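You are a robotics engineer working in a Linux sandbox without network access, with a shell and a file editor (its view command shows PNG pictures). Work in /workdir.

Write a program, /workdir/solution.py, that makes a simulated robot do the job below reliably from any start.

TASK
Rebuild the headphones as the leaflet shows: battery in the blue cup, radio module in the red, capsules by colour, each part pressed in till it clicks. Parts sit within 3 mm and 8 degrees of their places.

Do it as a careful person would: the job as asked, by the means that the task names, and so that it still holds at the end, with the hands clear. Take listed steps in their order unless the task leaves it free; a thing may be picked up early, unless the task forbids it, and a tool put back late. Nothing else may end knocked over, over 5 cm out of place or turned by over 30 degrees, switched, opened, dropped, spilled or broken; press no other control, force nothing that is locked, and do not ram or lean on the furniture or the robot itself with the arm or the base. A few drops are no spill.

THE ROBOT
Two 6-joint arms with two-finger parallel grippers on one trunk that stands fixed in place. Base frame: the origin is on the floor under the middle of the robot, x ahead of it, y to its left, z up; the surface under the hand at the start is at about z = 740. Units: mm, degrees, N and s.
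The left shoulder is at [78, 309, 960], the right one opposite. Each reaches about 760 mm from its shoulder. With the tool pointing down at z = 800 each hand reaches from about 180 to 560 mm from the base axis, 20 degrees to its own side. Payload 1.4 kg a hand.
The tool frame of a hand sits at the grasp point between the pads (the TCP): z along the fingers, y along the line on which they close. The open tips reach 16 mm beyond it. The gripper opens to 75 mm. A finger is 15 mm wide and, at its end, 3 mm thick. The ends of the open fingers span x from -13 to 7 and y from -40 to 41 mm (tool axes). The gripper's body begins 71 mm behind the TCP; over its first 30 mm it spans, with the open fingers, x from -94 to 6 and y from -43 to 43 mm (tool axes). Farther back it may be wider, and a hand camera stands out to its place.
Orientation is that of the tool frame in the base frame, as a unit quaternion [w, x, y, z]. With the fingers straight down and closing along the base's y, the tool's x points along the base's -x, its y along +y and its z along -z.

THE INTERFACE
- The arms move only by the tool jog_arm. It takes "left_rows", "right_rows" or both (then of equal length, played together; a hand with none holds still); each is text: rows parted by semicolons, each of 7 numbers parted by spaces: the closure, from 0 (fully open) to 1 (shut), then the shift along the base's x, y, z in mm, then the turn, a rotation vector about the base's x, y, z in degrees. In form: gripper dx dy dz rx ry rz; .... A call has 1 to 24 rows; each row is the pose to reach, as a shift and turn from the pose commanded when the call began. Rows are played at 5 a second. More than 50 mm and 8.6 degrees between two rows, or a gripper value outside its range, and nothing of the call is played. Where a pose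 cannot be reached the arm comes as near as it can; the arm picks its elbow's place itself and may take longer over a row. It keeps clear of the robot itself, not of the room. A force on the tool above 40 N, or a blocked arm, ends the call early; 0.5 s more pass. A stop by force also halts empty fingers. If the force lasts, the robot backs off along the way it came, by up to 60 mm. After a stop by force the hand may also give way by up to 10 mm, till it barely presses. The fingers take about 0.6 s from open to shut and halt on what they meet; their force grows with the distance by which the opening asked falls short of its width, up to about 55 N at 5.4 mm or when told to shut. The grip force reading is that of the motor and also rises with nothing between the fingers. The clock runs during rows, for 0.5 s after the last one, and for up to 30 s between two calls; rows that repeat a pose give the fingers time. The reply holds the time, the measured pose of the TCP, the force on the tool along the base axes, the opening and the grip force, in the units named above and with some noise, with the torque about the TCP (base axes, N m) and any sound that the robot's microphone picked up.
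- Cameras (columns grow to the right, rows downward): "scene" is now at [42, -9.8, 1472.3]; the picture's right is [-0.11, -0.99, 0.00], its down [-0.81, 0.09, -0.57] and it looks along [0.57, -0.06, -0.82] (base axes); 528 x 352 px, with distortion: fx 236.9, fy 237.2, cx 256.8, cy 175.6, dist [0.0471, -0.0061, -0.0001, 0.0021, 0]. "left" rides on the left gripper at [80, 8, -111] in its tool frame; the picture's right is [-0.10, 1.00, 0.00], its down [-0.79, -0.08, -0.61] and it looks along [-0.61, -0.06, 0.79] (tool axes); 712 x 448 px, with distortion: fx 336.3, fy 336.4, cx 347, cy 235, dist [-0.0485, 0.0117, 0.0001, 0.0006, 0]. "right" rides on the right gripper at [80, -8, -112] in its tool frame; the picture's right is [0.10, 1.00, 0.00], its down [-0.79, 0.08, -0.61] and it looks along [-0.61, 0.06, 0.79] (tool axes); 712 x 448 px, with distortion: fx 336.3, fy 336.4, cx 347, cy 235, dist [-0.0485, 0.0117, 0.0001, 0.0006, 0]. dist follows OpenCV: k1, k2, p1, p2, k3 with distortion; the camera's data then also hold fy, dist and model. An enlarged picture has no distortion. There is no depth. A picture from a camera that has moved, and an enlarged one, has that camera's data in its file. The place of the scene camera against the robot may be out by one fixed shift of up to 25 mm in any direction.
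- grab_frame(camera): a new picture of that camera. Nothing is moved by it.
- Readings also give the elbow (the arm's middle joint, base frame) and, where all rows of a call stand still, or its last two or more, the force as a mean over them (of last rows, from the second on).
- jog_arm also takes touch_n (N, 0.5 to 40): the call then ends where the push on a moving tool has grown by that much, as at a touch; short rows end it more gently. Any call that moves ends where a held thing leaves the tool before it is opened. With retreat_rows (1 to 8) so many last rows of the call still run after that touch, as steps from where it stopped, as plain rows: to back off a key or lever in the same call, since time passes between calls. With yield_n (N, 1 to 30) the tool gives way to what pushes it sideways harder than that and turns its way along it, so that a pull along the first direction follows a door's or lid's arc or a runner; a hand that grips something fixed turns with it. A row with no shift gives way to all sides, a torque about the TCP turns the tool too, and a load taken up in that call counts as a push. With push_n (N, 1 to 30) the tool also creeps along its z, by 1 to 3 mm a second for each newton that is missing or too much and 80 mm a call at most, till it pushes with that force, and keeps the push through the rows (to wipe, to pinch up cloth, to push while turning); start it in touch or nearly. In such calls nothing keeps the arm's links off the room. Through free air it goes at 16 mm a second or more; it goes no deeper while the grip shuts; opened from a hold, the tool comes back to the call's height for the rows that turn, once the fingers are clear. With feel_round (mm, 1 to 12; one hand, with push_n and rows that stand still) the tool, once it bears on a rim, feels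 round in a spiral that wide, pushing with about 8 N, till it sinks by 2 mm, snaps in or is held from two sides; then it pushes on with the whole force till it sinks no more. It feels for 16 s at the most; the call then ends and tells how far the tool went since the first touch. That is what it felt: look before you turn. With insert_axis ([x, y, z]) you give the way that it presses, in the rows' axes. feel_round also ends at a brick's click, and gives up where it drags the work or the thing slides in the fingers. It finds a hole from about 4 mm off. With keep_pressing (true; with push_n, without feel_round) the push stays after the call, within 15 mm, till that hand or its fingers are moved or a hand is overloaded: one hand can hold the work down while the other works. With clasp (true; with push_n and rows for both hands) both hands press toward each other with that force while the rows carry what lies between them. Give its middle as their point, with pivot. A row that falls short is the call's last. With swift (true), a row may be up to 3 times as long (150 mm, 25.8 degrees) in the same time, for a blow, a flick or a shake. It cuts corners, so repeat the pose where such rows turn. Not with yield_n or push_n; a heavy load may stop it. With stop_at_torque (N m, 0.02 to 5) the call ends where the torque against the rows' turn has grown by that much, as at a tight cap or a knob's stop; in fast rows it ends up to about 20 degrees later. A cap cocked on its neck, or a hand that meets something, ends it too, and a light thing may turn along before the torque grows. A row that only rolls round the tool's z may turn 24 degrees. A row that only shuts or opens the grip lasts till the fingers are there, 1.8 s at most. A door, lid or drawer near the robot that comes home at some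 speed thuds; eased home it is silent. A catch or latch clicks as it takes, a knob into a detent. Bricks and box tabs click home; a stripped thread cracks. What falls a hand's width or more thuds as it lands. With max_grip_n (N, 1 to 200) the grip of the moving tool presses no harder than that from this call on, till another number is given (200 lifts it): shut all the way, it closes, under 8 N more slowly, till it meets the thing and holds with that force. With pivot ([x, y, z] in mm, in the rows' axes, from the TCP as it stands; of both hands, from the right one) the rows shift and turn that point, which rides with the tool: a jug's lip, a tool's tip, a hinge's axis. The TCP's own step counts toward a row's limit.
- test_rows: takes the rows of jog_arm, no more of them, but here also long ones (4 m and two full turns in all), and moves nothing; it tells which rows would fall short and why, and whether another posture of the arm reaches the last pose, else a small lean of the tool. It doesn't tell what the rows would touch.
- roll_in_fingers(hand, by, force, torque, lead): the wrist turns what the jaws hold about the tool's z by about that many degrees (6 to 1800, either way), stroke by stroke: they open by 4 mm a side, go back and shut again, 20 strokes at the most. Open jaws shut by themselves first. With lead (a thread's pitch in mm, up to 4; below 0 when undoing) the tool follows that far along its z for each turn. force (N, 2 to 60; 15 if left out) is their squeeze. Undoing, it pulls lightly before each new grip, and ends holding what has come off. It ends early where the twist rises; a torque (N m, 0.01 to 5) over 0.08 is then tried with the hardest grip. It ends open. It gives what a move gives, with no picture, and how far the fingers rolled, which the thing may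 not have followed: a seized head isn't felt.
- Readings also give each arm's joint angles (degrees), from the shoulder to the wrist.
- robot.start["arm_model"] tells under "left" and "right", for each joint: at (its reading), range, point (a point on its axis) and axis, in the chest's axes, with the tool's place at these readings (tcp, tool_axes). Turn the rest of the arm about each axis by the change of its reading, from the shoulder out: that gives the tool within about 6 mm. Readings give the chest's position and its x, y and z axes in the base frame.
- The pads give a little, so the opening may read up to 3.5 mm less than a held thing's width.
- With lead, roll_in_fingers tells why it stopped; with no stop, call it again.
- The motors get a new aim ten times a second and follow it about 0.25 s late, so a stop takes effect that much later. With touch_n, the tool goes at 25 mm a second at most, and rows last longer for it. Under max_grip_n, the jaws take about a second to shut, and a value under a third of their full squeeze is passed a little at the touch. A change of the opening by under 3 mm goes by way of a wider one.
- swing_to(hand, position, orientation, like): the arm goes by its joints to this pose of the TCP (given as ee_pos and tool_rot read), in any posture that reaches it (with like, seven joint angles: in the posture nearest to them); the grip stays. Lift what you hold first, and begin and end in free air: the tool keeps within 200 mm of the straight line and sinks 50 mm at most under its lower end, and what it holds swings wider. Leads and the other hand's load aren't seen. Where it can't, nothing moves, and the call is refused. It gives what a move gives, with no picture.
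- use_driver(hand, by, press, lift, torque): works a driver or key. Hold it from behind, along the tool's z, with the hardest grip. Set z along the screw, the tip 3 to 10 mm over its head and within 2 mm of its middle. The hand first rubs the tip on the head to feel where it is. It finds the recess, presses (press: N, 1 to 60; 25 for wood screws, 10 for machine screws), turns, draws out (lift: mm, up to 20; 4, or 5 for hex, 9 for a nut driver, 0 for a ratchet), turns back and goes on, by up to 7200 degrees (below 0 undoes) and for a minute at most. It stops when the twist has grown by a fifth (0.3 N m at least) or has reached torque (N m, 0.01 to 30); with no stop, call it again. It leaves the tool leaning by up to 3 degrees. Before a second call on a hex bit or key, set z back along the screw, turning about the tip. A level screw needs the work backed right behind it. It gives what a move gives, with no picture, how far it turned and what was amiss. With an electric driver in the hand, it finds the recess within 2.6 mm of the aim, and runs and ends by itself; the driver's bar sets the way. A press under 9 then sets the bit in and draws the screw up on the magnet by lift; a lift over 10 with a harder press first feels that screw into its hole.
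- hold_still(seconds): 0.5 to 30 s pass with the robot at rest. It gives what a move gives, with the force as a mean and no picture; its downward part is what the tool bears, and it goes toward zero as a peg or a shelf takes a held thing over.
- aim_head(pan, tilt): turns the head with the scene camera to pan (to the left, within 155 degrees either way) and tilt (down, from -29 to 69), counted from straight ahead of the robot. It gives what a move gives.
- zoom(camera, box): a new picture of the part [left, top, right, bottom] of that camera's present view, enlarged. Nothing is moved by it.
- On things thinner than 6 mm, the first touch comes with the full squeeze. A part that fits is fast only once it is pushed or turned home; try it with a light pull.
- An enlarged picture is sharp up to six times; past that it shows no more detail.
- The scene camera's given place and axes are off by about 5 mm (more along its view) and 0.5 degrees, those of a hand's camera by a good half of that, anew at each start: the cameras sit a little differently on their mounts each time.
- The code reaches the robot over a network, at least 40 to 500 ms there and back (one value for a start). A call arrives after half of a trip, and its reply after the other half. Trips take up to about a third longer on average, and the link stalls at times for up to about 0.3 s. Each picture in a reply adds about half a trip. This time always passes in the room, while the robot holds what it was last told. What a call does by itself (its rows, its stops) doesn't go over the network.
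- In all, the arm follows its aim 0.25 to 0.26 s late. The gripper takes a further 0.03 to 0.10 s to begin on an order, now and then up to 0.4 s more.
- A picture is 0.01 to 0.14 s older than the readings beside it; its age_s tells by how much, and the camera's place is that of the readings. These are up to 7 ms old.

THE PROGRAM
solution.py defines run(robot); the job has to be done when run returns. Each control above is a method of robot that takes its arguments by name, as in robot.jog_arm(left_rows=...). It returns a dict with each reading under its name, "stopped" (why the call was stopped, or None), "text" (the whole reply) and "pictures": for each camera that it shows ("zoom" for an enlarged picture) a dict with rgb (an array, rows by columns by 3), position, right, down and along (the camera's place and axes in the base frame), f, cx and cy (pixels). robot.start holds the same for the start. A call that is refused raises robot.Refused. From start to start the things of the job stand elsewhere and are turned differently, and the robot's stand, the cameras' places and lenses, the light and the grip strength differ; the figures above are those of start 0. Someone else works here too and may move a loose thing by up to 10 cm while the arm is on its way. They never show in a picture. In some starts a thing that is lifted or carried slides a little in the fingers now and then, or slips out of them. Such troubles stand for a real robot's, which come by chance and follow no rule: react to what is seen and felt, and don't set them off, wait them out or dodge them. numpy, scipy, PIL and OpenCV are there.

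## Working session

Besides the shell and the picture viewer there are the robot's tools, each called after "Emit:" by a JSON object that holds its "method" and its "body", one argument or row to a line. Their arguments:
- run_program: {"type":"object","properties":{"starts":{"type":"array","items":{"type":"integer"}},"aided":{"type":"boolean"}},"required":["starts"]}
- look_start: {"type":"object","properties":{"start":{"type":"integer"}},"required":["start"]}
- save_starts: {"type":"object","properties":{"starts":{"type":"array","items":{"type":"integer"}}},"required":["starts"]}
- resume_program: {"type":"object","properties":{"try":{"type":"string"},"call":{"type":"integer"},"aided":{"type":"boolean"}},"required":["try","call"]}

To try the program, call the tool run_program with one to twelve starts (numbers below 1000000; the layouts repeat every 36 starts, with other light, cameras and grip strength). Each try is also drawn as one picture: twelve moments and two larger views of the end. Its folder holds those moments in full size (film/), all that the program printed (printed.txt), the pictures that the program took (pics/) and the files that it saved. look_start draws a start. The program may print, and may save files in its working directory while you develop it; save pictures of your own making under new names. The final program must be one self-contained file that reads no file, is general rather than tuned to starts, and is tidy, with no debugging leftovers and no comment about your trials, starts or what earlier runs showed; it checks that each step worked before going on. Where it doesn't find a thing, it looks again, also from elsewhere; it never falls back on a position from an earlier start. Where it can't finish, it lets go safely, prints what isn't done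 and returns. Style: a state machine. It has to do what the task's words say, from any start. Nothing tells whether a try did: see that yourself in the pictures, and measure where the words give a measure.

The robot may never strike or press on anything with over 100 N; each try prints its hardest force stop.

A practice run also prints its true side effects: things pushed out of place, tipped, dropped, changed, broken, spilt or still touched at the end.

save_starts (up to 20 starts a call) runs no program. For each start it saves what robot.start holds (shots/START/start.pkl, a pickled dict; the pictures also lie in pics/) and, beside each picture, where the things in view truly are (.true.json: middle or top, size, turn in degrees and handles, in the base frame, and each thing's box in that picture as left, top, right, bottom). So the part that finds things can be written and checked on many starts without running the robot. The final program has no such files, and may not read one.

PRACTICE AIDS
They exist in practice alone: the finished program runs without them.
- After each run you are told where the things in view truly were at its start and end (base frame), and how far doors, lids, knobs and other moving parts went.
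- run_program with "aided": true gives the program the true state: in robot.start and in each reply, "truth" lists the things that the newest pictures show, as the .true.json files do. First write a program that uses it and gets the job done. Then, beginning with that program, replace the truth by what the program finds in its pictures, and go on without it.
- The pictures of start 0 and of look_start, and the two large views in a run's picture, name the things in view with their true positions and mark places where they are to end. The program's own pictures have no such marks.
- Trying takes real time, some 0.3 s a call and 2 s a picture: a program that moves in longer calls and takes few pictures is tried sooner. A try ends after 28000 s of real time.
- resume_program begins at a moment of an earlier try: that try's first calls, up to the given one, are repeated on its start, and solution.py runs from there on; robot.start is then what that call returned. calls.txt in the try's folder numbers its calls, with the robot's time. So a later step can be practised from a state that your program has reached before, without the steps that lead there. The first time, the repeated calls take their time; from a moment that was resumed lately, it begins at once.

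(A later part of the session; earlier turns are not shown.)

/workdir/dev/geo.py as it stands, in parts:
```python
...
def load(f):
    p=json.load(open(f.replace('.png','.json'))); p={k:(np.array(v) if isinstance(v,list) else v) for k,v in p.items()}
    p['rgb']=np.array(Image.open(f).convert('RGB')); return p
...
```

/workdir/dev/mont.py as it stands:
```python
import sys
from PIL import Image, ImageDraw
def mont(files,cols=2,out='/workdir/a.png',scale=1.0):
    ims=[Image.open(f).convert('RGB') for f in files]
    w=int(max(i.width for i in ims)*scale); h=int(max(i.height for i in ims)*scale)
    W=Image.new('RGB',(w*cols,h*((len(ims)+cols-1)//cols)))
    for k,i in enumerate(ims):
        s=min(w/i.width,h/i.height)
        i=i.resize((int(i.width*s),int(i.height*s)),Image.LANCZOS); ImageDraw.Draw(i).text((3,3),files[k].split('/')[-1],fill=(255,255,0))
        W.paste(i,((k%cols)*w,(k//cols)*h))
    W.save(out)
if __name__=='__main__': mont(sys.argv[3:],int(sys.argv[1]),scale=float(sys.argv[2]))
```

```bash
cd /workdir && sed -n 318,346p runs/046_start220/calls.txt | cut -c1-200; ls runs/046_start220/pics | grep png | tail -52 | tr '\n' ' '; cat src/e_things.py
```

```text
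318 538.0 s zoom
319 543.2 s jog_arm
320 548.9 s jog_arm
321 554.6 s jog_arm
322 555.9 s hold_still
323 556.2 s grab_frame
324 558.6 s jog_arm
325 560.0 s hold_still
326 560.4 s grab_frame
327 563.5 s jog_arm
328 565.2 s jog_arm
329 570.5 s jog_arm
330 572.1 s jog_arm
331 574.0 s jog_arm
332 575.3 s hold_still
333 575.9 s grab_frame
334 578.0 s jog_arm
335 582.1 s jog_arm
336 583.5 s hold_still
337 583.8 s grab_frame
338 587.2 s jog_arm
339 592.9 s jog_arm
340 595.7 s jog_arm
341 601.4 s jog_arm
342 602.8 s jog_arm
343 604.2 s hold_still
344 604.5 s grab_frame
345 605.0 s zoom
346 607.3 s jog_arm
287_left.png 290_left.png 296_left.png 300_left.png 304_left.png 316_left.png 321_right.png 324_right.png 331_right.png 335_right.png 339_right.png 354_right.png 358_right.png 359_zoom.png 365_left.png 368_left.png 375_left.png 379_left.png 387_right.png 388_zoom.png 391_right.png 392_zoom.png 395_right.png 396_zoom.png 400_right.png 401_zoom.png 404_right.png 405_zoom.png 408_right.png 409_zoom.png 412_right.png 413_zoom.png 416_right.png 417_zoom.png 420_right.png 421_zoom.png 424_right.png 425_zoom.png 429_right.png 430_zoom.png 433_right.png 434_zoom.png 437_right.png 438_zoom.png 441_right.png 442_zoom.png 445_right.png 446_zoom.png 449_right.png 450_zoom.png 453_right.png 454_zoom.png 

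# ---------------------------------------------------------------------------- things

@dataclass
class Grip:
    """Where the fingers meet a thing, in its frame: their tips go no lower than z."""
    x: float
    y: float
    z: float
    yaw: float
    width: float
    cost: float = 0.0

    def tool(self, pitch):
        rise = 5 * (np.cos(np.radians(pitch)) + np.sin(np.radians(abs(pitch))))
        return tool_pose((self.x, self.y, self.z + rise), self.yaw, pitch) @ pose((0, 0, 5 - TIP))


@dataclass(eq=False)
class Kind:
    """What is known of a sort of thing.

    marks: ring-shaped patches to spot it by, as (colour, height, inner radius, outer radius,
        radius at which the surroundings begin, x)
    period: the turn after which it looks the same, 0 if it is round
    posts: (x, y, radius, top) of upright cylinders that contain it
    entry: how far it goes in from the first touch of its seat
    holes: (x, radius, lowest z) of hollows that a finger can hook into
    """
    name: str
    shape: Shape
    marks: list
    period: float
    posts: list
    grips: list
    entry: float = 0.0
    holes: list = field(default_factory=list)

    @property
    def height(self):
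        return max(post[3] for post in self.posts)

    def hull(self):
        return np.vstack([lathe((radius, 0), (radius, top)) + (x, y, 0) for x, y, radius, top in self.posts])

    def turns(self):
        """The turns about its own z that change nothing."""
        return np.array([pose(turn=(0, 0, yaw)) for yaw in np.arange(0, 360, self.period or 20)])


def module_kind(name, colour, height):
    return Kind(name, Shape(bodies=[(block(33.9, 22, height, 1.6), colour)]), [(colour, 9, 0, 16, 24, 0)], 180,
                [(x, 0, 14, 13) for x in (-8, 8)], [Grip(0, 0, 3, 0, 22), Grip(0, 0, 5.8, 90, 34, 1.5)], 5)


def capsule_kind(colour):
    shape = Shape([circle(15.5, 17, "not " + colour, 40)], [(lathe((20.8, 8.3), (20.8, 16.3), (20.1, 17)), colour)],
                  [(0, 0, 0, 19.5, 8.2, 16.4)])
    return Kind(colour + " capsule", shape, [(colour, 14, 15, 22, 26, 0)], 0, [(0, 0, 21, 17)],
                [Grip(0, 0, 10, 0, 41)], 8.2)


BATTERY = module_kind("battery", "yellow", 13.3)
RADIO = module_kind("radio module", "green", 10.9)
CAPSULES = {colour: capsule_kind(colour) for colour in ("blue", "red")}
RING = Kind("baffle ring",
            Shape([circle(37, 13.8, "light", 64), circle(29.8, 13.8, "dark")], [], [(0, 0, 16.5, 24.2, 13.5, 15.8)],
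                  [circle(41.9, 13.4, "light"), circle(24.2, 16.2, "light", 40), circle(16.5, 15.6, "dark", 40)]),
            [("light", 13.5, 30, 37, 40, 0)], 0, [(0, 0, 42, 16)],
            [Grip(0, y, 7.5, 0, 27.5) for y in (-28.3, 28.3)], 4, [(0, 16, 5)])
PAD = Kind("ear pad",
           Shape([circle(26.4, 0, "light")], [(lathe((46, 3.9), (46, 19.1), (42.9, 24.2), (38, 26)), "dark")],
                 [(0, 0, 27.5, 45, 4, 19), (0, 0, 29, 40, 0, 24.5)]),
           [("dark", 13, 0, 45, 53, 0)], 0, [(0, 0, 46, 26)],
           [Grip(0, y, 13, 0, 20.2) for y in (-35.8, 35.8)], 2.3, [(0, 27, 10)])
SLOT = 5.7
CUSHION = Kind("cushion", Shape(bodies=[(block(72, 23, 27.1, 4.5), "brown")]), [("brown", 14, 0, 14, 41, 0)], 360,
               [(x, 0, 15, 27) for x in (-26, -9, 9, 26)], [Grip(0, 0, 9, yaw, 22.8) for yaw in (0, 180)], 24)

CUP_X = {"blue": -63.0, "red": 63.0}
BAND = np.array([(63.5, 66), (69.8, 80.6), (74.4, 93), (75.2, 105.5), (72.8, 118), (68.9, 130.6), (61, 142),
                 (48.8, 149.6), (41, 150), (34, 150), (0, 150)])
BAND_TOP = 22.0


@dataclass(eq=False)
class Step:
    """A part and its place in the frame."""
    kind: Kind
    cup: str
    z: float

    @property
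    def seat(self):
        return pose((CUP_X[self.cup], 0, self.z) if self.cup else (0, BAND[-1, 1] - SLOT, self.z))


STAGES = [[Step(BATTERY, "blue", 4), Step(RADIO, "red", 4)],
          [Step(RING, cup, 22) for cup in CUP_X],
          [Step(CAPSULES[cup], cup, 29.6) for cup in CUP_X],
          [Step(PAD, cup, 35.5) for cup in CUP_X],
          [Step(CUSHION, "", 2)]]


def frame_kind(done):
    """The frame with the parts of these steps in it."""
    kind = Kind("frame", Shape(), [], 360, [], [])
    for sign in (1, -1):
        path = np.column_stack([BAND * (sign, 1), np.full(len(BAND), BAND_TOP)])
        for start, end in zip(path, path[1:]):
            side = unit(np.cross(end - start, UP))
            kind.shape.edges += [line(start + 1.5 * way, end + 1.5 * way, way, "light", int(norm(end - start) / 4))
                                 for way in (side, -side)]
            kind.posts += [(*point[:2], 8, 26) for point in (start, (start + end) / 2)]
        kind.posts.append((63 * sign, 54, 14, 22))
        kind.grips += [Grip(75 * sign, 104, 9, yaw, 3) for yaw in (90, -90)]
    for cup, x in CUP_X.items():
        shape = Shape([circle(42, 17.1, cup, 40, UP), circle(42, 9.2, cup, 40, -UP)], tubes=[(0, 0, 37.9, 42, 0, 26)])
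        stack = [step for step in done if step.cup == cup and step.kind.period == 0]
        if stack:
            top, z = stack[-1].kind, stack[-1].z
            for step in stack:
                shape.rims.clear()
                shape += step.kind.shape.moved(0, 0, step.z)
        else:
            top, z = Kind("cup", shape, [("light", 26, 37, 43, 46, 0)], 0, [(0, 0, 42, 26)],
                          [Grip(0, y, 15, 0, 4) for y in (-40, 40)], holes=[(0, 37, 19)]), 0
            shape += Shape([circle(42, 26, "light"), circle(38, 26, "dark"), circle(37.4, 4, cup)])
        kind.shape += shape.moved(x, 0, 0)
        kind.marks += [(colour, height + z, *radii, x) for colour, height, *radii, _ in top.marks]
        kind.posts += [(x, 0, radius, height + step.z) for step in stack for _, _, radius, height in step.kind.posts]
        kind.posts.append((x, 0, 42, 26))
        kind.holes += [(x, radius, floor + z) for _, radius, floor in top.holes]
        for grip in top.grips:
            for turn in top.turns():
                spot = apply(turn, (grip.x, grip.y, 0)) + (x, 0, 0)
                if abs(spot[0] - x) > 28 or spot[1] < 20:
                    kind.grips.append(Grip(*spot[:2], grip.z + z, yaw_of(turn), grip.width, 4.0 if stack else 0.0))
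    return kind


class Thing:
    """A thing in the room. Its pose is an anchor and a correction that the filter keeps.

    sighting: its pose in the camera, by the latest picture of it alone
    """

    def __init__(self, kind, belief):
        self.kind, self.belief = kind, belief
        self.slots = belief.add(np.zeros(6))
        self.anchor, self.sighting = flat(500, 0), None
        self.found = self.seen_before = self.oriented = False

    @property
    def pose(self):
        return nudged(self.anchor, self.belief.mean[self.slots])

    @property
    def aloft(self):
        """Whether it lies on, or leans against, another thing."""
        return self.pose[2, 3] > TABLE + 1

    def put(self, placed, spreads):
        self.anchor, self.found, self.seen_before = placed, True, True
        self.belief.loosen(self.slots, spreads, keep=0)

    def posts(self, placed=None):
        """Its posts in the room, here or at each of a stack of poses."""
        posts = np.array(self.kind.posts, float)
        tops = apply(self.pose if placed is None else placed, posts[:, [0, 1, 3]])
        return np.insert(tops, 2, posts[:, 2], axis=-1)


def level(placed):
    return flat(*placed[:2, 3], yaw_of(placed))


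def spacing(posts, others):
    """The least gap, seen from above, between posts (or each set of a stack) and other posts."""
    if not len(others):
        return np.full(posts.shape[:-2], 99.0)
    return (norm(posts[..., None, :2] - others[:, :2]) - posts[..., None, 2] - others[:, 2]).min((-1, -2))


ON_TABLE = np.array([40, 40, 0.05, 0.05, 0.05, 40])
ON_SEAT = np.array([2.0, 2.0, 1.5, 2.0, 2.0, 2.0])
ALOFT = np.array([15.0, 15.0, 15.0, 15.0, 15.0, 15.0])
BUMPED = np.array([8.0, 8.0, 0, 0, 0, 4.0])
ASTRAY = np.array([4.0, 4.0, 4.0, 1.5, 1.5, 1.5])
MODEL_ERROR = np.diag([0.15] * 6) ** 2
LEANS = [pose(turn=(0, 0, way)) @ pose(turn=(tilt, 0, 0)) @ pose(turn=(0, 0, -way))
         for tilt, step in ((0, 360), (14, 60), (28, 30), (42, 24)) for way in range(0, 360, step)]


class World:
    """The things of the job, and the ways of finding them in pictures."""

    def __init__(self, belief):
        self.belief = belief
        self.done = []
        self.frame = Thing(frame_kind([]), belief)
        self.parts = [Thing(step.kind, belief) for stage in STAGES for step in stage]
        self.random = np.random.default_rng(0)
        self.ground = np.zeros((0, 2))

    def things(self):
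        return [thing for thing in [self.frame] + self.parts if thing.found]

    def obstacles(self, *but):
        return np.vstack([thing.posts() for thing in self.things() if thing not in but] + [np.zeros((0, 4))])

    def mark_ground(self):
        """Whatever lies between the things as they stand now is table."""
        rims = [apply(thing.pose, thing.kind.hull())[:, :2] for thing in self.things()]
        self.ground = hull_of(np.vstack(rims + [self.ground]))

    def join(self, step, part):
        self.done.append(step)
        self.parts.remove(part)
        self.frame.kind = frame_kind(self.done)

    def part_from(self, step):
        """Takes a step back: its part lies loose on its seat."""
        self.done.remove(step)
        self.frame.kind = frame_kind(self.done)
        self.parts.append(Thing(step.kind, self.belief))
        self.parts[-1].put(self.frame.pose @ step.seat, ON_SEAT)

    def expect(self, eye, thing):
        """The thing's pose in the camera, and which errors it depends on in what way."""
        camera, gradient = eye.camera()
        placed = thing.pose
        gradient = in_axes(placed) @ np.hstack([-carried(placed[:3, 3] - camera[:3, 3]) @ gradient, np.eye(6)])
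        return inverse(camera) @ placed, np.concatenate([eye.slots, thing.slots]), gradient

    def surprise(self, eye, thing, fit):
        """The squared distance of the fit from what was expected, in standard deviations."""
        expected, slots, gradient = self.expect(eye, thing)
        miss = twist(inverse(expected) @ fit.pose)
        spread = self.belief.spread(slots, gradient) + MODEL_ERROR
        return miss @ np.linalg.solve(np.eye(6) + fit.information @ spread, fit.information @ miss)

    def learn(self, eye, thing, fit):
        expected, slots, gradient = self.expect(eye, thing)
        pull = fit.information @ twist(inverse(expected) @ fit.pose) + fit.pull
        damping = np.linalg.inv(np.eye(6) + fit.information @ MODEL_ERROR)
        self.belief.update(slots, gradient, damping @ fit.information, damping @ pull)
        thing.sighting = fit.pose

    def confirm(self, eye, shot, thing, share=0.5):
        """Looks for the thing where it is expected, and learns from it if it is there."""
        expected, slots, gradient = self.expect(eye, thing)
        spread = self.belief.spread(slots, gradient) + 4 * MODEL_ERROR
        if not thing.kind.period:
            spread[5], spread[:, 5], spread[5, 5] = 0, 0, 0.01
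        doubt = np.sqrt(np.diag(spread))
        starts = [expected]
        if doubt[2] > 2 or (doubt[5] > 1.5 and thing.kind.period):
            starts += [expected @ pose(step[:3], step[3:])
                       for step in self.random.multivariate_normal(np.zeros(6), spread, 12) * (0, 0, 1, 1, 1, 1)]
        fit = shot.best_fit(thing.kind.shape, starts, np.clip(3 * max(doubt[:2]), 3, 45), expected, spread)
        if not fit.good(share) or self.surprise(eye, thing, fit) > 30:
            return False
        self.learn(eye, thing, fit)
        return True

    def search(self, eye, shot, thing, middle, reach, share=0.55):
        """Looks for the thing on the table within reach of middle. That share of all its edges has to show."""
        kind, (camera, gradient) = thing.kind, eye.camera()
        others = [other.pose[:2, 3] for other in self.things() if other is not thing and other is not self.frame]
        if self.frame.found and thing is not self.frame:
            others += [apply(self.frame.pose, (x, 0, 0))[:2] for x in CUP_X.values()]
        turns = np.arange(-kind.period / 2, kind.period / 2, 4 if thing is self.frame else 12)
        yaws = yaw_of(thing.pose) + (turns if kind.period else np.zeros(1))
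        drift = self.belief.spread(eye.slots, carried(thing.pose[:3, 3] - camera[:3, 3]) @ gradient)
        spread = np.diag(np.diag(drift) + ON_TABLE ** 2) + 4 * MODEL_ERROR
        groups = []
        for *mark, x in kind.marks:
            spots = [spot for spot in shot.spots(camera, mark, middle, reach)
                     if within_reach(spot) and all(norm(spot - other) > 25 for other in others)]
            groups += [[inverse(camera) @ flat(*spot, yaw) @ pose((-x, 0, 0)) for yaw in yaws]
                       for spot in spots[:3 if thing is self.frame else 10]]
        fits = [fit for fit in shot.ranked_fits(kind.shape, groups, 7.5 if thing is self.frame else 16.5, spread)
                if all(norm((camera @ fit.pose)[:2, 3] - other) > 20 for other in others)]
        if not fits or fits[0].count < share * kind.shape.count(fits[0].pose):
            return False
        thing.put(level(camera @ fits[0].pose), ON_TABLE)
        thing.oriented = False
        self.learn(eye, thing, fits[0])
        return True

    def search_aloft(self, eye, shot, part, middle, reach):
        """Looks for a part that has fallen onto another thing, at any height and slant."""
        kind, camera = part.kind, eye.camera()[0]
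        colour, height, *radii, _ = kind.marks[0]
        twins = [apply(placed, (0, 0, height)) for placed in
                 [other.pose for other in self.things() if other.kind is kind and other is not part]
                 + [self.frame.pose @ step.seat for step in self.done if step.kind is kind]]
        turns = [pose(turn=(0, 0, yaw)) for yaw in range(0, 180 if kind.period else 1, 20)]
        starts = []
        for rise in (10, 24, 38, 52):
            spots = [np.append(spot, TABLE + rise + height)
                     for spot in shot.spots(camera, (colour, height + rise, *radii), middle, reach)]
            spots = [spot for spot in spots if all(norm(spot - twin) > 25 for twin in twins)]
            starts += [inverse(camera) @ pose(spot) @ lean @ turn @ pose((0, 0, -height))
                       for spot, lean, turn in product(spots[:2 if kind.period else 6], LEANS, turns)]
        if not starts:
            return False
        spread = np.diag(ALOFT * (1, 1, 1, 1, 1, bool(kind.period)) + 0.1) ** 2
        fit = shot.best_fit(kind.shape, starts, 9, None, spread)
        for _ in range(2):
            steps = self.random.normal(size=(30, 6)) * (0, 0, 4, 4, 4, 6)
            starts = [fit.pose @ pose(step[:3], step[3:]) for step in steps]
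            fit = max(fit, shot.best_fit(kind.shape, starts, 4.5, None, spread), key=lambda fit: fit.score)
        placed = camera @ fit.pose
        if (fit.count < 0.65 * kind.shape.count(fit.pose) or not TABLE + 3 < placed[2, 3] < TABLE + 70
                or spacing(part.posts(placed), self.obstacles(part)) > 8
                or any(norm(apply(placed, (0, 0, height)) - twin) < 12 for twin in twins)):
            return False
        part.put(placed, ALOFT)
        self.learn(eye, part, fit)
        return True

    def seek(self, eye, shot, thing, middle):
        """Looks for a lost thing near middle. Unless it plainly lies flat, it may lie on another."""
        return (self.search(eye, shot, thing, middle, 130, 0.85)
                or thing is not self.frame and self.search_aloft(eye, shot, thing, middle, 130)
                or self.search(eye, shot, thing, middle, 130)
                or self.search(eye, shot, thing, middle, 240, 0.7))

    def look(self, eye, shot, thing):
        """Finds the thing where it was, a little off there, or anywhere near."""
        thing.found = self.confirm(eye, shot, thing)
        if not thing.found:
            covariance = self.belief.covariance.copy()
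            self.belief.loosen(eye.slots[-6:], ASTRAY)
            self.belief.loosen(thing.slots, BUMPED)
            thing.found = self.confirm(eye, shot, thing, 0.65)
            if not thing.found:
                self.belief.covariance = covariance
                thing.found = (self.seek(eye, shot, thing, thing.pose[:2, 3]) if thing.aloft
                               else self.search(eye, shot, thing, thing.pose[:2, 3], 130))
        return thing.found

    def glance(self, eye, shot, *but):
        """Learns from the other things that happen to be in view."""
        for thing in self.things():
            if thing not in but and shot.shows(self.expect(eye, thing)[0]):
                self.confirm(eye, shot, thing, 0.7)

    def look_around(self, eye, shot, middle):
        """Checks the parts that are, or may have come, near the thing in the middle. True if one has moved."""
        spot, unseen, moved = middle.pose[:2, 3], [], False
        for thing in self.things():
            shown = shot.shows(self.expect(eye, thing)[0])
            if thing is not middle and not (shown and self.confirm(eye, shot, thing, 0.7)) and thing is not self.frame:
                unseen.insert(0 if shown else len(unseen), thing)
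        for thing in unseen:
            before = thing.pose
            if spacing(thing.posts(), middle.posts()) < 150 and self.search(eye, shot, thing, spot, 110, 0.65):
                moved |= norm(gap(before, thing.pose)[:2]) > 8
        return moved

    def survey(self, eye, shot):
        """Finds every thing anew."""
        things = [self.frame] + self.parts
        for thing in things:
            thing.found = thing.seen_before and self.confirm(eye, shot, thing)
        for thing in things:
            if not thing.found and thing.seen_before:
                self.search(eye, shot, thing, thing.pose[:2, 3], 140)
        for thing in things:
            if not thing.found:
                self.search(eye, shot, thing, self.frame.pose[:2, 3], 430)

    def orient(self, eye, shot, cushion):
        """Tells the cushion's sides apart by the dark slot in the end that faces the camera."""
        placed, view = self.expect(eye, cushion)[0], shot.views[-1]
        end = 36 * np.sign(inverse(placed)[0, 3])
        patch = np.array(list(product([end], (SLOT - 0.8, SLOT, SLOT + 0.8), range(6, 17, 2))))
        sides = view.project(apply(placed, np.array([patch, patch * (1, -1, 1)]).reshape(-1, 3))).reshape(2, -1, 2)
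        light = view.sample(np.array(["light", "light"]), sides).mean(1)
        cushion.oriented = abs(light[0] - light[1]) > 0.04
        if light[0] > light[1]:
            cushion.anchor = cushion.anchor @ pose(turn=(0, 0, 180))
```

```bash
cd /workdir && P=runs/046_start220/pics && python3 dev/mont.py 3 0.6 $P/354_right.png $P/358_right.png $P/359_zoom.png $P/387_right.png $P/388_zoom.png $P/454_zoom.png; cat $P/388_zoom.json | head -c 700; echo; cat $P/387_right.json | head -c 700; cat dev/res.py; cat dev/devsol.sh; ls dev
```

```text
{"position": [112.7, -171.7, 966.4], "right": [-0.1294, 0.9915, 0.0097], "down": [0.7429, 0.0905, 0.6632], "along": [0.6567, 0.0932, -0.7484], "f": 993.7, "cx": 379.0, "cy": 389.4, "age_s": 0.122}
{"position": [112.7, -171.7, 966.4], "right": [-0.1294, 0.9915, 0.0098], "down": [0.7429, 0.0905, 0.6633], "along": [0.6568, 0.0932, -0.7483], "f": 336.3, "cx": 347.0, "cy": 235.0, "fy": 336.4, "dist": [-0.0485, 0.0117, 0.0001, 0.0006, 0], "model": "radial", "age_s": 0.111}"""dev-only: takes up a job in the middle"""
import devjob, load, numpy as np
class R:
    def __init__(s,robot):
        s._r=robot; s.Refused=robot.Refused; st=dict(robot.hold_still(seconds=0.5)); st['pictures']={}
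        for c in('left','right'): st['pictures'][c]=robot.grab_frame(camera=c)['pictures'][c]
        s.start=st
    def __getattr__(s,n): return getattr(s._r,n)
def main(robot,ndone,nclicks,until=9,side='right'):
    def hook(L,job):
        w=job.world
        for _ in range(ndone):
            st=job.steps.pop(0); w.join(st,next(p for p in w.parts if p.kind is st.kind))
        job.link.clicks=nclicks; cal=job.calibrate
        def calibrate():
            n=cal()
            if nclicks<ndone:
                s,t=job.planner.touch(w.done[-1]); job.use(s); job.arm.travel(load.raised(w.frame.pose@t,45))
            return n
        job.calibrate=calibrate
    devjob.main(R(robot),lambda job,state: state.__name__=='plan' and job.all_hold() and len(job.world.done)>=until,hook)
cat > /workdir/solution.py <<'F'
import sys; sys.path.insert(0,'/workdir/dev')
import devjob
def run(robot): devjob.main(robot)
F
__pycache__
blind.py
brief.py
build.py
c1.py
deck.pkl
devjob.py
devlog.py
devsol.sh
drop.py
e1.py
e1_0.pkl
e1_5.pkl
e1_7.pkl
e2.py
e20.py
e21.py
e3.py
e4.py
e5.py
e6.py
e7.py
e8.py
ed.py
f1.py
f2.py
g1.pkl
g1.py
g2.py
g3.py
geo.py
h1.py
h2.py
k1.py
k2.py
l2.py
lay.py
lib.py
load.py
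mont.py
off.py
p.py
p1.py
q1.py
r1.py
r2.py
r3.py
res.py
rs.py
rs2.py
rs2_new.pkl
rs2_old.pkl
rs3.py
rs4.pkl
rs4.py
rs5.py
s1.py
s2.py
show.sh
sp.py
span.py
sv.py
tr.sh
x1.py
x2.py
y1.py
```

View /workdir/a.png

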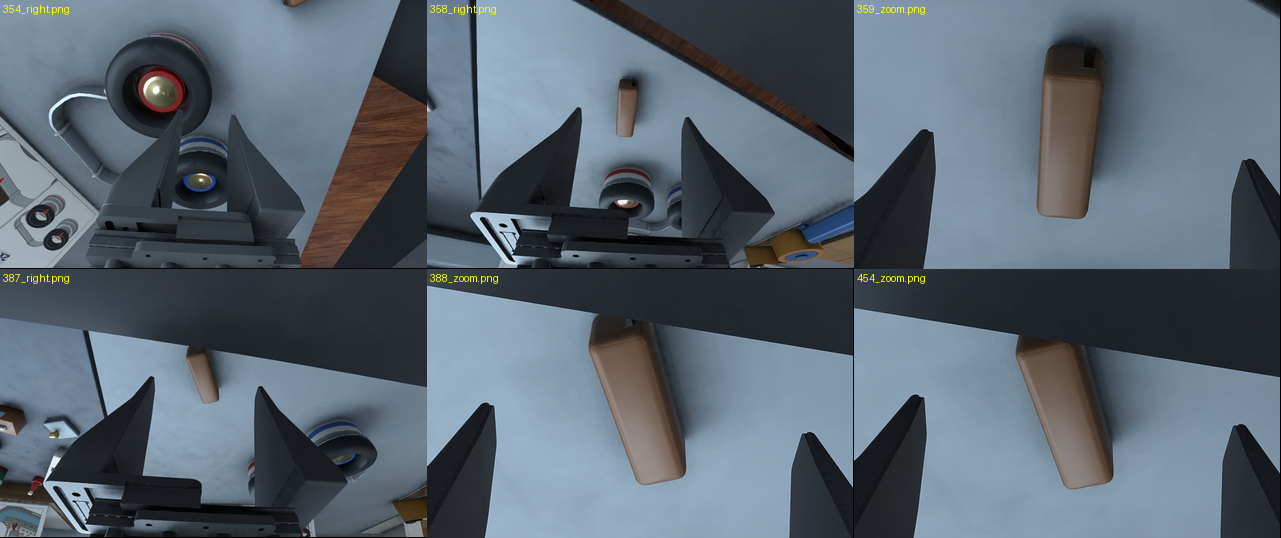

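```bash
cd /workdir && cat src/c_vision.py | sed -n 1,215p
```

```text
# ---------------------------------------------------------------------------- pictures

COLOURS = {
    "red": lambda r, g, b: np.minimum(r - g, r + b - 2 * g),
    "blue": lambda r, g, b: b - g,
    "yellow": lambda r, g, b: np.minimum(r, g) - b - np.maximum(r - g, 0) / 2,
    "green": lambda r, g, b: g - np.maximum(r, b),
    "brown": lambda r, g, b: r - b,
}
CONTRAST = 0.2
BLEEDING = 0.6
GLARE = 238
SMALL_STEPS = [pose(step[:3], step[3:]) for step in 0.01 * np.eye(6)]
SIDE_STEPS = [pose(point) for radius in (3, 6) for point in circle(radius, 0, None, 8)[0]]


class View:
    """One picture, as maps that tell how much of each colour its pixels have."""

    def __init__(self, picture, balance):
        self.rgb = cv2.GaussianBlur(picture["rgb"].astype(np.float32) * np.float32(balance), (0, 0), 0.7)
        self.size = np.array(self.rgb.shape[1::-1])
        self.focal = np.array([picture["f"], picture.get("fy", picture["f"])])
        self.centre = np.array([picture["cx"], picture["cy"]])
        self.dist = np.array(picture.get("dist", np.zeros(5)), float)
        self.maps = {"glare": np.float32(picture["rgb"].mean(-1) > GLARE)}

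    def project(self, points):
        xy = points[..., :2] / np.maximum(points[..., 2:], 1.0)
        k1, k2, p1, p2, k3 = self.dist
        square = np.minimum((xy ** 2).sum(-1, keepdims=True), 3.0)
        skew = 2 * (xy @ (p2, p1))[..., None]
        radial = 1 + square * (k1 + square * (k2 + square * k3))
        return (xy * (radial + skew) + square * (p2, p1)) * self.focal + self.centre

    def contains(self, pixels, margin=4):
        return ((pixels >= margin) & (pixels <= self.size - 1 - margin)).all(-1)

    def map(self, colour):
        """'light', 'dark', one of COLOURS, or 'not' and one of these."""
        if colour not in self.maps:
            r, g, b = cv2.split(self.rgb)
            total = r + g + b + 30
            if colour == "dark" or colour.startswith("not "):
                self.maps[colour] = -self.map("light" if colour == "dark" else colour[4:])
            elif colour == "light":
                self.maps[colour] = np.sqrt(total) / 10
            else:
                self.maps[colour] = np.clip(3 * COLOURS[colour](r, g, b) / total, 0, 0.9)
        return self.maps[colour]

    def sample(self, colours, pixels):
        """For each row of pixels, the values in the map of that row's colour."""
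        values = np.zeros(pixels.shape[:-1], np.float32)
        for colour in set(colours):
            rows = colours == colour
            values[rows] = cv2.remap(self.map(colour), pixels[rows].astype(np.float32), None,
                                     cv2.INTER_LINEAR, borderMode=cv2.BORDER_REPLICATE)
        return values

    def grain(self):
        """The direction of the edge at each pixel, doubled so that it does not matter which side is lighter."""
        root = np.sqrt(self.rgb + 10)
        doubled = ((cv2.Sobel(root, -1, 1, 0) + 1j * cv2.Sobel(root, -1, 0, 1)) ** 2).sum(-1)
        doubled /= abs(doubled) + 6
        return np.dstack([doubled.real, doubled.imag]).astype(np.float32)


@dataclass
class Fit:
    """A thing's pose in the camera, what the picture says of it, and how many of its edges were found.

    Edges that are lost in glare count little against the share.
    """
    pose: np.ndarray
    information: np.ndarray
    pull: np.ndarray
    share: float
    count: int

    @property
    def score(self):
        return self.share * self.count / (self.count + 15)

    def good(self, share, count=25):
        return self.share >= share and self.count >= count


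class Shot:
    """The pictures that one camera took from one place, from the widest to the most enlarged."""

    def __init__(self, views, covers=()):
        self.views = views
        self.covers = list(covers)

    def covered(self, points):
        """Which points (in the camera's frame) lie behind one of the convex covers."""
        result = np.zeros(len(points), bool)
        xy = points[:, :2] / np.maximum(points[:, 2:], 1.0)
        for corners in self.covers:
            result |= depth_in(hull_of(corners[:, :2] / np.maximum(corners[:, 2:], 1.0)), xy) > -0.012
        return result

    def edges(self, shape, placed):
        """Yields, for each view, the edge points that it shows best.

        With them come their pixels, outward normals, colours, and pixels per mm.
        """
        points, tangents, outward, colours = shape.seen_from(inverse(placed)[:3, 3])
        seen = apply(placed, points)
        left = (seen[:, 2] > 30) & ~self.covered(seen)
        for view in reversed(self.views):
            pixels = view.project(seen)
            own = left & view.contains(pixels)
            left &= ~own
            if own.any():
                along, out = (view.project(apply(placed, points[own] + 0.1 * step[own])) - pixels[own]
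                              for step in (tangents, outward))
                normals = unit(along[:, ::-1] * (1, -1))
                normals *= np.sign((normals * out).sum(1))[:, None]
                yield view, points[own], pixels[own], normals, colours[own], view.focal[0] / seen[own, 2]

    def slide(self, shape, placed, reach):
        """The best score of the shape, moved by up to reach in its own plane, and its pose there."""
        steps = np.arange(-reach, reach + 0.1, 1.5)
        shifts = np.stack(np.meshgrid(steps, steps, [0.0]), -1).reshape(-1, 3)
        score, count = np.zeros(len(shifts)), 0
        for view, points, pixels, normals, colours, scale in self.edges(shape, placed):
            per_mm = np.stack([view.project(apply(placed, points + axis)) - pixels for axis in np.eye(3)], 1)
            moved = pixels[:, None] + shifts @ per_mm
            side = (normals * np.maximum(1.6 * scale, 1.2)[:, None])[:, None]
            contrast = view.sample(colours, moved - side) - view.sample(colours, moved + side)
            score += np.tanh(contrast / CONTRAST).sum(0)
            count += len(points)
        best = np.argmax(score - 0.002 * count * norm(shifts))
        return score[best] / (count + 20), placed @ pose(shifts[best])

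    def measure(self, shape, placed, reach):
        """Looks for each edge within reach: its offset, the offset's gradient, noise, strength and glare.

        The gradient is by the pose, and by the pixels that a colour bleeds over its edge.
        """
        found = []
        for view, points, pixels, normals, colours, scale in self.edges(shape, placed):
            span = max(reach * np.median(scale), 2.0)
            steps = np.arange(-span - 1.5, span + 1.6, 0.5)
            across = (pixels[:, None] + steps[:, None] * normals[:, None]).astype(np.float32)
            drop, change = (profile[:, :-6] - profile[:, 6:] for profile in (
                view.sample(colours, across), cv2.remap(view.rgb, across, None, cv2.INTER_LINEAR)))
            steps, rows = steps[3:-3], np.arange(len(points))
            peak = np.argmax(np.tanh(drop / (2 * CONTRAST)) * np.exp(-0.5 * (steps / span) ** 2), 1)
            strength = drop[rows, peak] / CONTRAST
            drop = dot(change, unit(change[rows, peak])[:, None])
            for _ in range(4):
                peak = np.clip(peak, 1, len(steps) - 2)
                peak += np.argmax([drop[rows, peak + k] for k in (-1, 0, 1)], 0) - 1
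            inside = (peak > 0) & (peak < len(steps) - 1)
            peak = np.clip(peak, 1, len(steps) - 2)
            before, top, after = (drop[rows, peak + k] for k in (-1, 0, 1))
            curvature = np.minimum(before - 2 * top + after, -1e-6)
            offset = steps[peak] + np.clip(0.25 * (before - after) / curvature, -0.5, 0.5)
            bleeding = [-1 if colour.startswith(("dark", "not ")) else 1 for colour in colours]
            gradient = np.column_stack([dot(view.project(apply(placed @ small, points)) - pixels, normals) / 0.01
                                        for small in SMALL_STEPS] + [bleeding])
            noise = np.hypot(0.1, 0.25 / scale)
            glare = cv2.remap(view.maps["glare"], across, None, cv2.INTER_LINEAR).mean(1) > 0.8
            found.append((offset / scale, gradient / scale[:, None], noise, strength * inside, glare))
        return [np.concatenate(column) for column in zip(*found)]

    def fit(self, shape, start, prior, spread):
        """Draws the shape onto its edges. spread is the covariance of the prior pose, in its own axes."""
        placed, belief = start, np.linalg.inv(block_diag(spread, BLEEDING ** 2))
        for reach in (2.5, 2.0, 1.5, 1.0, 0.7, 0.6):
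            measured = self.measure(shape, placed, reach)
            if not measured:
                return Fit(prior, np.zeros((6, 6)), np.zeros(6), 0.0, 0)
            offset, gradient, noise, strength, glare = measured
            trust = np.clip(2 * strength - 0.3, 0, 1) / (4 * noise ** 2)
            off_prior, step = np.append(twist(inverse(prior) @ placed), 0), np.zeros(7)
            for _ in range(4):
                rest = offset - gradient @ step
                weight = trust / (1 + (rest / np.hypot(noise, 0.3 * reach)) ** 2) ** 2
                information = gradient.T @ (gradient * weight[:, None])
                step = np.linalg.solve(information + belief, gradient.T @ (weight * offset) - belief @ off_prior)
            placed = placed @ pose(step[:3], step[3:6])
        rest = offset - gradient @ step
        good = (abs(rest) < 0.2 + 2 * noise) & (strength > 0.25)
        blurred = np.outer(information[:6, 6], information[6, :6]) / (information + belief)[6, 6]
        pull = gradient[:, :6].T @ (weight * rest)
        share = good.sum() / (len(good) - 0.75 * (glare & ~good).sum())
        return Fit(placed, information[:6, :6] - blurred, pull, share, int(good.sum()))

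    def best_fit(self, shape, starts, reach, prior, spread):
        """The best fit from the likeliest of the starts. Without a prior, each start is its own."""
        slid = sorted((self.slide(shape, start, reach) for start in starts), key=lambda found: -found[0])
        fits = []
        for _, start in slid[:3]:
            fit = self.fit(shape, start, start if prior is None else prior, spread)
            if 0.25 < fit.share < 0.8:
                again = self.slide(shape, fit.pose, 3)[1]
                fits.append(self.fit(shape, again, again if prior is None else prior, spread))
            fits.append(fit)
        return max(fits, key=lambda fit: fit.score)

    def ranked_fits(self, shape, groups, reach, spread):
        """Fits from groups of starts, one group for each place, best first.

        A glint on an edge can draw a fit aside, so middling fits are tried again from close by.
        """
        def demerit(fit):
            return -fit.score - self.slide(shape, fit.pose, 0)[0] / 2

        fits = sorted((self.best_fit(shape, starts, reach, None, spread) for starts in groups), key=demerit)
        starts = [fit.pose @ step for fit in fits[:4] if 0.35 < fit.share < 0.8 for step in SIDE_STEPS]
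```

```bash
cd /workdir && cat > /tmp/edge.py <<'E'
import json,numpy as np,cv2
P='runs/046_start220/pics/'
def rays(n,pts):
    c=json.load(open(P+n+'.json'))
    K=np.array([[c['f'],0,c['cx']],[0,c.get('fy',c['f']),c['cy']],[0,0,1]])
    u=cv2.undistortPoints(np.array(pts,float)[:,None],K,np.array(c.get('dist',[0]*5),float))[:,0]
    R=np.array([c['right'],c['down'],c['along']]).T
    d=np.c_[u,np.ones(len(u))]@R.T
    p=np.array(c['position'])
    for z in (820,840,862,880,900,920):
        print(n,z,[np.round(p+r*(z-p[2])/r[2])[:2].tolist() for r in d])
rays('387_right',[(100,97),(330,130),(600,175)])
rays('358_right',[(400,40),(560,145),(700,240)])
import glob
print(sorted(glob.glob(P+'*scene.png')))
E
python3 /tmp/edge.py; grep -n "TRUNK" src/*.py; cat src/d_arm.py | sed -n 1,400p | grep -n "def shoot" -A32
```

```text
387_right 820 [[175.0, -270.0], [179.0, -169.0], [184.0, -29.0]]
387_right 840 [[166.0, -257.0], [170.0, -170.0], [174.0, -48.0]]
387_right 862 [[157.0, -242.0], [160.0, -170.0], [164.0, -70.0]]
387_right 880 [[149.0, -230.0], [152.0, -170.0], [155.0, -87.0]]
387_right 900 [[141.0, -216.0], [143.0, -171.0], [145.0, -107.0]]
387_right 920 [[132.0, -203.0], [134.0, -171.0], [135.0, -126.0]]
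358_right 820 [[164.0, -135.0], [169.0, -41.0], [177.0, 92.0]]
358_right 840 [[161.0, -140.0], [166.0, -59.0], [173.0, 57.0]]
358_right 862 [[159.0, -144.0], [163.0, -77.0], [168.0, 19.0]]
358_right 880 [[156.0, -148.0], [160.0, -93.0], [164.0, -13.0]]
358_right 900 [[154.0, -153.0], [156.0, -110.0], [160.0, -48.0]]
358_right 920 [[151.0, -157.0], [153.0, -127.0], [156.0, -83.0]]
['runs/046_start220/pics/000_scene.png', 'runs/046_start220/pics/007_scene.png']
src/f_plan.py:11:TRUNK_FRONT, TRUNK_TOP = 146.0, 862.0
src/f_plan.py:27:    clearance = np.maximum(envelope[..., 0] - TRUNK_FRONT, envelope[..., 2] - TRUNK_TOP).min(-1)
151:    def shoot(self):
152-        """The whole view, and enlarged pieces of the table in front of the robot."""
153-        picture = self.link.picture("scene")
154-        self.read, balance = camera_pose(picture), white_balance(picture["rgb"])
155-        views = [View(picture, balance)]
156-        corners = [(x, y, TABLE) for x in (200, 820) for y in (-380, 380)]
157-        pixels = np.clip(views[0].project(apply(inverse(self.read), corners)), 0, views[0].size - 1)
158-        low, high = pixels.min(0), pixels.max(0)
159-        for tile in np.ndindex(2, 2):
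160-            start = low + (high - low) * tile * 0.48
161-            views.append(View(self.link.enlarged("scene", start, start + (high - low) * 0.52), balance))
162-        return Shot(views)
163-
164-
165-class Arm:
166-    """An arm with its hand and camera. Poses handed to it are true ones, not readings.
167-
168-    Its errors, six of each: base, joint zeros, sag under the hand's weight, backlash, tool,
169-    a jitter of the joints that is new with every move, and a rest that changes from place to place.
170-    """
171-    SAG = np.array([0, 0.03, 0, 0.32, 0.4, 0])
172-    BACKLASH = np.array([0.18, 0, 0, 0, 0, 0])
173-    SPREADS = np.array([[10, 6, 5, 0.5, 0.8, 0.1], [0.7, 1.0, 1.0, 2.8, 2.0, 2.5], [0, 0.03, 0.05, 0.15, 0.15, 0],
174-                        [0.08, 0.02, 0.02, 0.03, 0.08, 0.1], [1.5, 1.5, 1.5, 0.3, 0.3, 0.3],
175-                        [0.07, 0.02, 0.02, 0.03, 0.03, 0.05], [0.4, 0.4, 0.4, 0.12, 0.12, 0.12]])
176-
177-    def __init__(self, link, side, belief):
178-        self.link, self.side, self.belief = link, side, belief
179-        self.slots = belief.add(self.SPREADS.ravel())
180-        self.closure, self.slack = 0.0, np.zeros(6)
181-        self.read = self.aim = self.pose_in(link.start)
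182-        self.opening = link.start[side + "_opening"]
183-        self.given_mount = self.mount = inverse(self.read) @ camera_pose(link.start["pictures"][side])
--
236:    def shoot(self, detail=None):
237-        """The whole view, and an enlarged piece around the point detail."""
238-        self.note(self.link.call("hold_still", seconds=0.5))
239-        picture = self.link.picture(self.side)
240-        balance = white_balance(picture["rgb"])
241-        views = [View(picture, balance)]
242-        if detail is not None:
243-            half = views[0].size / 6
244-            middle = np.clip(views[0].project(apply(inverse(self.camera()[0]), detail)), half, views[0].size - half - 1)
245-            views.append(View(self.link.enlarged(self.side, middle - half, middle + half), balance))
246-        return Shot(views, [apply(inverse(self.mount), body) for body in finger_bodies(self.opening)])
247-
248-    def measure_mount(self, shot):
249-        """Finds how the camera sits on the hand from the outline of the open fingers."""
250-        bare, given = Shot(shot.views), inverse(self.given_mount)
251-        spread = np.diag([3.0] * 3 + [0.3] * 3) ** 2
252-        fit = max((bare.fit(FINGERS, bare.slide(FINGERS, given @ pose((0, 0, z)), 9)[1], given, spread)
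253-                   for z in (-6, -2, 2, 6)), key=lambda fit: fit.count)
254-        if fit.share > 0.6:
255-            self.mount = inverse(fit.pose)
256-        return fit.share > 0.6
257-
258-    def play(self, aims, pace=(35, 7.5)):
259-        """Plays aims (in the readings' terms) at so many mm and degrees a row. False if it falls short."""
260-        rows = []
261-        for start, end in zip([self.aim] + aims, aims):
262-            step = gap(start, end)
263-            count = int(max(norm(step[:3]) / pace[0], norm(step[3:]) / pace[1])) + 1
264-            rows += [nudged(start, step * (i + 1) / count) for i in range(count)]
265-        rows, later = rows[:MOST_ROWS], rows[MOST_ROWS:]
266-        text = ";".join(" ".join(f"{x:.3f}" for x in (self.closure, *gap(self.aim, row))) for row in rows)
267-        reply = self.link.call("jog_arm", **{self.side + "_rows": text})
268-        self.note(reply)
```

```bash
cd /workdir && cat dev/ed.py && cat dev/load.py && cat dev/devjob.py && sed -n 1,140p src/d_arm.py
```

```text
def sub(f,a,b,n=1):
    f='/workdir/'+f; s=open(f).read(); assert a in s,(f,a); open(f,'w').write(s.replace(a,b,n))
def span(f,a,b,new):
    f='/workdir/'+f; s=open(f).read(); i=s.index(a); j=s.index(b,i+1) if b else len(s); open(f,'w').write(s[:i]+new+s[j:])
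A,B,C,D,E,F,G=['src/'+n+'.py' for n in 'a_head b_shapes c_vision d_arm e_things f_plan g_job'.split()]
import glob as _g
exec(compile(''.join(open(_f).read() for _f in sorted(_g.glob('/workdir/src/[a-z]_*.py'))),'/workdir/dev/_all.py','exec'))
np.set_printoptions(precision=2,suppress=True,linewidth=200)
"""dev-only runner: logs states and compares with truth"""
import sys; sys.path.insert(0,'/workdir/dev')
import load, devlog, pickle, time, traceback
from load import *
from sv import KEY,origin
def tr(L,name): return [t for t in L.truth if KEY[name] in t['name'] or (name=='frame' and t['name'].endswith('headphones'))]
def main(robot,stop=lambda job,state:False,hook=None):
    L=devlog.install(vars(load),robot); job=Job(L); L.job=job
    sh=Job.see_held
    def see_held(self,shot,*a):
        old=self.held; ok=sh(self,shot,*a); f=shot.last
        L.p('    held',ok>.45,'share %.2f n %d'%(f.share,f.count),'change',gap(old,self.held).round(1),'vs nominal',gap(inverse(self.move.hold),self.held).round(1))
        if a[0] is SLID: L.p('    NOTE slid',gap(old,self.held).round(1))
        L.draw(shot,self.move.thing.kind.shape,f.pose,(255,0,255))
        L.recs.append((L.n,'held '+self.move.thing.kind.name,f.pose,list(shot.covers),f.share))
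        return ok
    Job.see_held=see_held
    tv=Arm.travel
    def travel(self,target,*a):
        ok=tv(self,target,*a); L.p('    ' +('travel' if ok else 'NOTE travel failed'),gap(self.tool,target).round(1)); return ok
    Arm.travel=travel
    la=World.look_around
    def look_around(self,*a):
        L.quiet=True; m=la(self,*a); L.quiet=False
        if m: L.p('    NOTE neighbour moved')
        return m
    World.look_around=look_around
    mm=Arm.measure_mount
    def measure_mount(self,shot):
        ok=mm(self,shot); L.p('    mount',ok,gap(self.given_mount,self.mount).round(2)); return ok
    Arm.measure_mount=measure_mount
    pl=Arm.play; job.pressing=False
    def play(self,*a,**k):
        r=pl(self,*a,**k)
        if job.pressing: L.p('        rest',gap(self.tool,job.target).round(1),'lag',gap(self.aim,self.read)[:3].round(1))
        return r
    Arm.play=play
    pd=Job.press_down
    def press_down(self):
        job.pressing=True; pd(self); job.pressing=False
    Job.press_down=press_down
    if hook: hook(L,job)
    state=job.set_up; t0=time.time()
    try:
        while state and not stop(job,state):
            m=job.move
            L.p('STATE',state.__name__,'real %.0f'%(time.time()-t0),*((m.side,m.thing.kind.name,m.width,'pitch %.0f'%(np.degrees(np.arccos(-m.hold[2,2]))*(1 if m.hold[2,0]<=1e-6 else -1)),m.step and m.step.cup,'' if m.step else gap(m.thing.pose,m.goal).round()) if state.__name__=='approach' else ()))
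            name=state.__name__; state=state()
            if name in('calibrate','finish'): L.p('    NOTE overreach',*['%.0f'%a.overreach() for a in job.arms.values()])
            if name in('inspect',):
                L.p('    CLICKED',job.clicked(),'off [0.1 0 0 0 0 0]')
                F=[t for t in L.truth if 'frame' in t['name'] or t['name'].endswith('headphones')]
                for t in L.truth:
                    if F and (KEY[job.move.thing.kind.name] in t['name'] or t is F[0]) and any(k in t['name'] for k in list(KEY.values())+['headphones']) and norm(np.subtract(t['centre'],F[0]['centre']))<125:
                        L.p('    TRUTH',t['name'],t['centre'],t.get('yaw'),t.get('tilt'),t.get('foot_top_z'),apply(inverse(origin(F[0])),t['centre']).round(1))
    except Exception:
        L.p(traceback.format_exc()); print(traceback.format_exc()[-600:])
    pickle.dump(L.recs,open('recs.pkl','wb'))
    L.p('END real %.0f cpu %.0f'%(time.time()-t0,time.process_time()-L.t0))


# ---------------------------------------------------------------------------- the robot

SIDES = {"left": 1, "right": -1}
UPPER_ARM, FOREARM, FOREARM_BEND, WRIST_LINK = 264.0, 252.2, 13.77, 74.0
WRIST = np.array([-44.0, 0.0, -166.3])
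FULL_OPENING, TIP = 75.0, 16.0
TRAVEL_HEIGHT = TABLE + 115
MOST_ROWS = 24
FREE_LAG = 15.0


def shoulder(side):
    return np.array([60.0, 300.0 * SIDES[side], 960.0])


def within_reach(spot):
    """Whether a stretched arm gets as far as this spot of the table."""
    return any(norm(spot - shoulder(side)[:2]) < 740 for side in SIDES)


def tool_pose(position, yaw, pitch=0.0, roll=0.0):
    """Fingers down and closing across the direction yaw, their tips swung that way by pitch."""
    return pose(position, (0, 0, yaw)) @ pose(turn=(0, -pitch, 0)) @ pose(turn=(roll, 0, 0)) @ pose(turn=(0, 180, 0))


class Posture:
    """The angles and axes of the six joints that put the tool at a pose, or at each of a stack."""

    def __init__(self, side, tool):
        base, wrist, along = shoulder(side), apply(tool, WRIST), tool[..., :3, 2]
        outward = unit((wrist - base) * (1, 1, 0))
        across = np.cross(UP, outward)

        def heading(angle):
            return np.sin(angle)[..., None] * outward + np.cos(angle)[..., None] * UP

        pitch = np.arctan2(dot(along, outward), -along[..., 2])
        ahead = heading(np.pi / 2 - pitch)
        root, knuckle = base + 20 * outward, wrist + WRIST_LINK * heading(-pitch)
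        self.span = norm(knuckle - root)
        span = np.clip(self.span, 50, UPPER_ARM + FOREARM - 0.5)
        lift = (np.arctan2(dot(knuckle - root, outward), knuckle[..., 2] - root[..., 2])
                - np.arccos((UPPER_ARM ** 2 + span ** 2 - FOREARM ** 2) / (2 * UPPER_ARM * span)))
        bend = (np.arccos((span ** 2 - UPPER_ARM ** 2 - FOREARM ** 2) / (2 * UPPER_ARM * FOREARM))
                + np.radians(FOREARM_BEND))
        self.angles = np.degrees([np.arctan2(outward[..., 1], outward[..., 0]), lift, bend,
                                  np.pi - pitch - lift - bend, np.arcsin(dot(along, across)),
                                  np.arctan2(-dot(tool[..., :3, 1], ahead), -dot(tool[..., :3, 0], ahead))])
        self.points = [base, root, root + UPPER_ARM * heading(lift), knuckle, wrist, wrist]
        self.axes = [UP, across, across, across, -ahead, along]

    def motions(self, point):
        """The step of the tool at the point for one degree of each joint."""
        return np.vstack([np.radians(np.cross(self.axes, point - np.array(self.points))).T, np.transpose(self.axes)])

    def strain(self):
        """0 for an easy posture, growing towards the joints' limits, and infinite past them."""
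        bend, wrist, roll = self.angles[2], self.angles[3], abs(self.angles[5])
        near = [(self.span - 465) / 40, (bend - 135) / 27, (wrist - 70) / 15, (roll - 60) / 51]
        worst = np.clip(np.max(near, 0), 0, None)
        return np.where(worst < 1, 2 * worst ** 2, np.inf)


def finger_bodies(opening):
    """Convex pieces that contain the fingers and the gripper's body, in the tool's frame."""
    levels = ((TIP, -7, 3), (-10, -24, 7), (-40, -44, 19), (-71, -75, 36))
    rings = [np.array([(x, opening / 2 + y, z) for x in (back, 7) for y in (0, thickness)])
             for z, back, thickness in levels]
    fingers = [np.vstack(pair) * (1, sign, 1) for pair in zip(rings, rings[1:]) for sign in (1, -1)]
    return fingers + [np.array([(x, y, z) for x in (-94, 6) for y in (-60, 60) for z in (-68, -80)])]


FINGERS = Shape([line(np.multiply(start, (1, sign, 1)), np.multiply(end, (1, sign, 1)),
                      np.multiply(outward, (1, sign, 1)), "dark", count)
                 for sign in (1, -1) for start, end, outward, count in (
                     ((6, 40.32, 13), (6, 43.36, -4), (0, 1, 0), 16),
                     ((6, 44.54, -12), (6, 53.69, -34), (0, 1, 0), 16),
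                     ((-10.66, 37.5, 8), (-34.84, 37.5, -28), (-1, 0, 1), 24),
                     ((4.59, 38.2, 15.5), (4.59, 39.4, 15.5), (1, 0, 1), 4))])


class Belief:
    """One Kalman filter for the errors of the arms and cameras and for the places of the things."""

    def __init__(self):
        self.mean, self.covariance = np.zeros(0), np.zeros((0, 0))

    def add(self, spreads):
        slots = len(self.mean) + np.arange(len(spreads))
        self.mean = np.pad(self.mean, (0, len(slots)))
        self.covariance = np.pad(self.covariance, (0, len(slots)))
        self.loosen(slots, spreads)
        return slots

    def loosen(self, slots, spreads, keep=1.0):
        self.mean[slots] *= keep
        self.covariance[slots] *= keep
        self.covariance[:, slots] *= keep
        self.covariance[slots, slots] += np.square(spreads)

    def spread(self, slots, gradient):
        return gradient @ self.covariance[np.ix_(slots, slots)] @ gradient.T

    def update(self, slots, gradient, information, pull):
        """Takes in a measurement of gradient @ errors[slots], given in information form."""
        shared = self.covariance[:, slots] @ gradient.T
        gain = shared @ np.linalg.inv(np.eye(6) + information @ self.spread(slots, gradient))
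        self.mean += gain @ pull
        self.covariance -= gain @ information @ shared.T
        self.covariance = (self.covariance + self.covariance.T) / 2


class Link:
    """The robot, and what its microphone has heard.

    clicks: how many catches took, less those that gave
    caught: whether the last catch to be heard took
    """

    def __init__(self, robot):
        self.robot, self.start, self.clicks, self.caught = robot, robot.start, 0, False

    def call(self, control, **arguments):
        reply = getattr(self.robot, control)(**arguments)
        for sound in re.findall(r"snap|click|pop", reply["text"].partition("heard:")[2]):
            self.caught = sound != "pop"
            self.clicks = self.clicks + 1 if self.caught else max(self.clicks - 1, 0)
        return reply

    def picture(self, camera):
        return self.call("grab_frame", camera=camera)["pictures"][camera]

    def enlarged(self, camera, low, high):
        return self.call("zoom", camera=camera, box=np.round([*low, *high]).tolist())["pictures"]["zoom"]


class Head:
    """The scene camera."""
```

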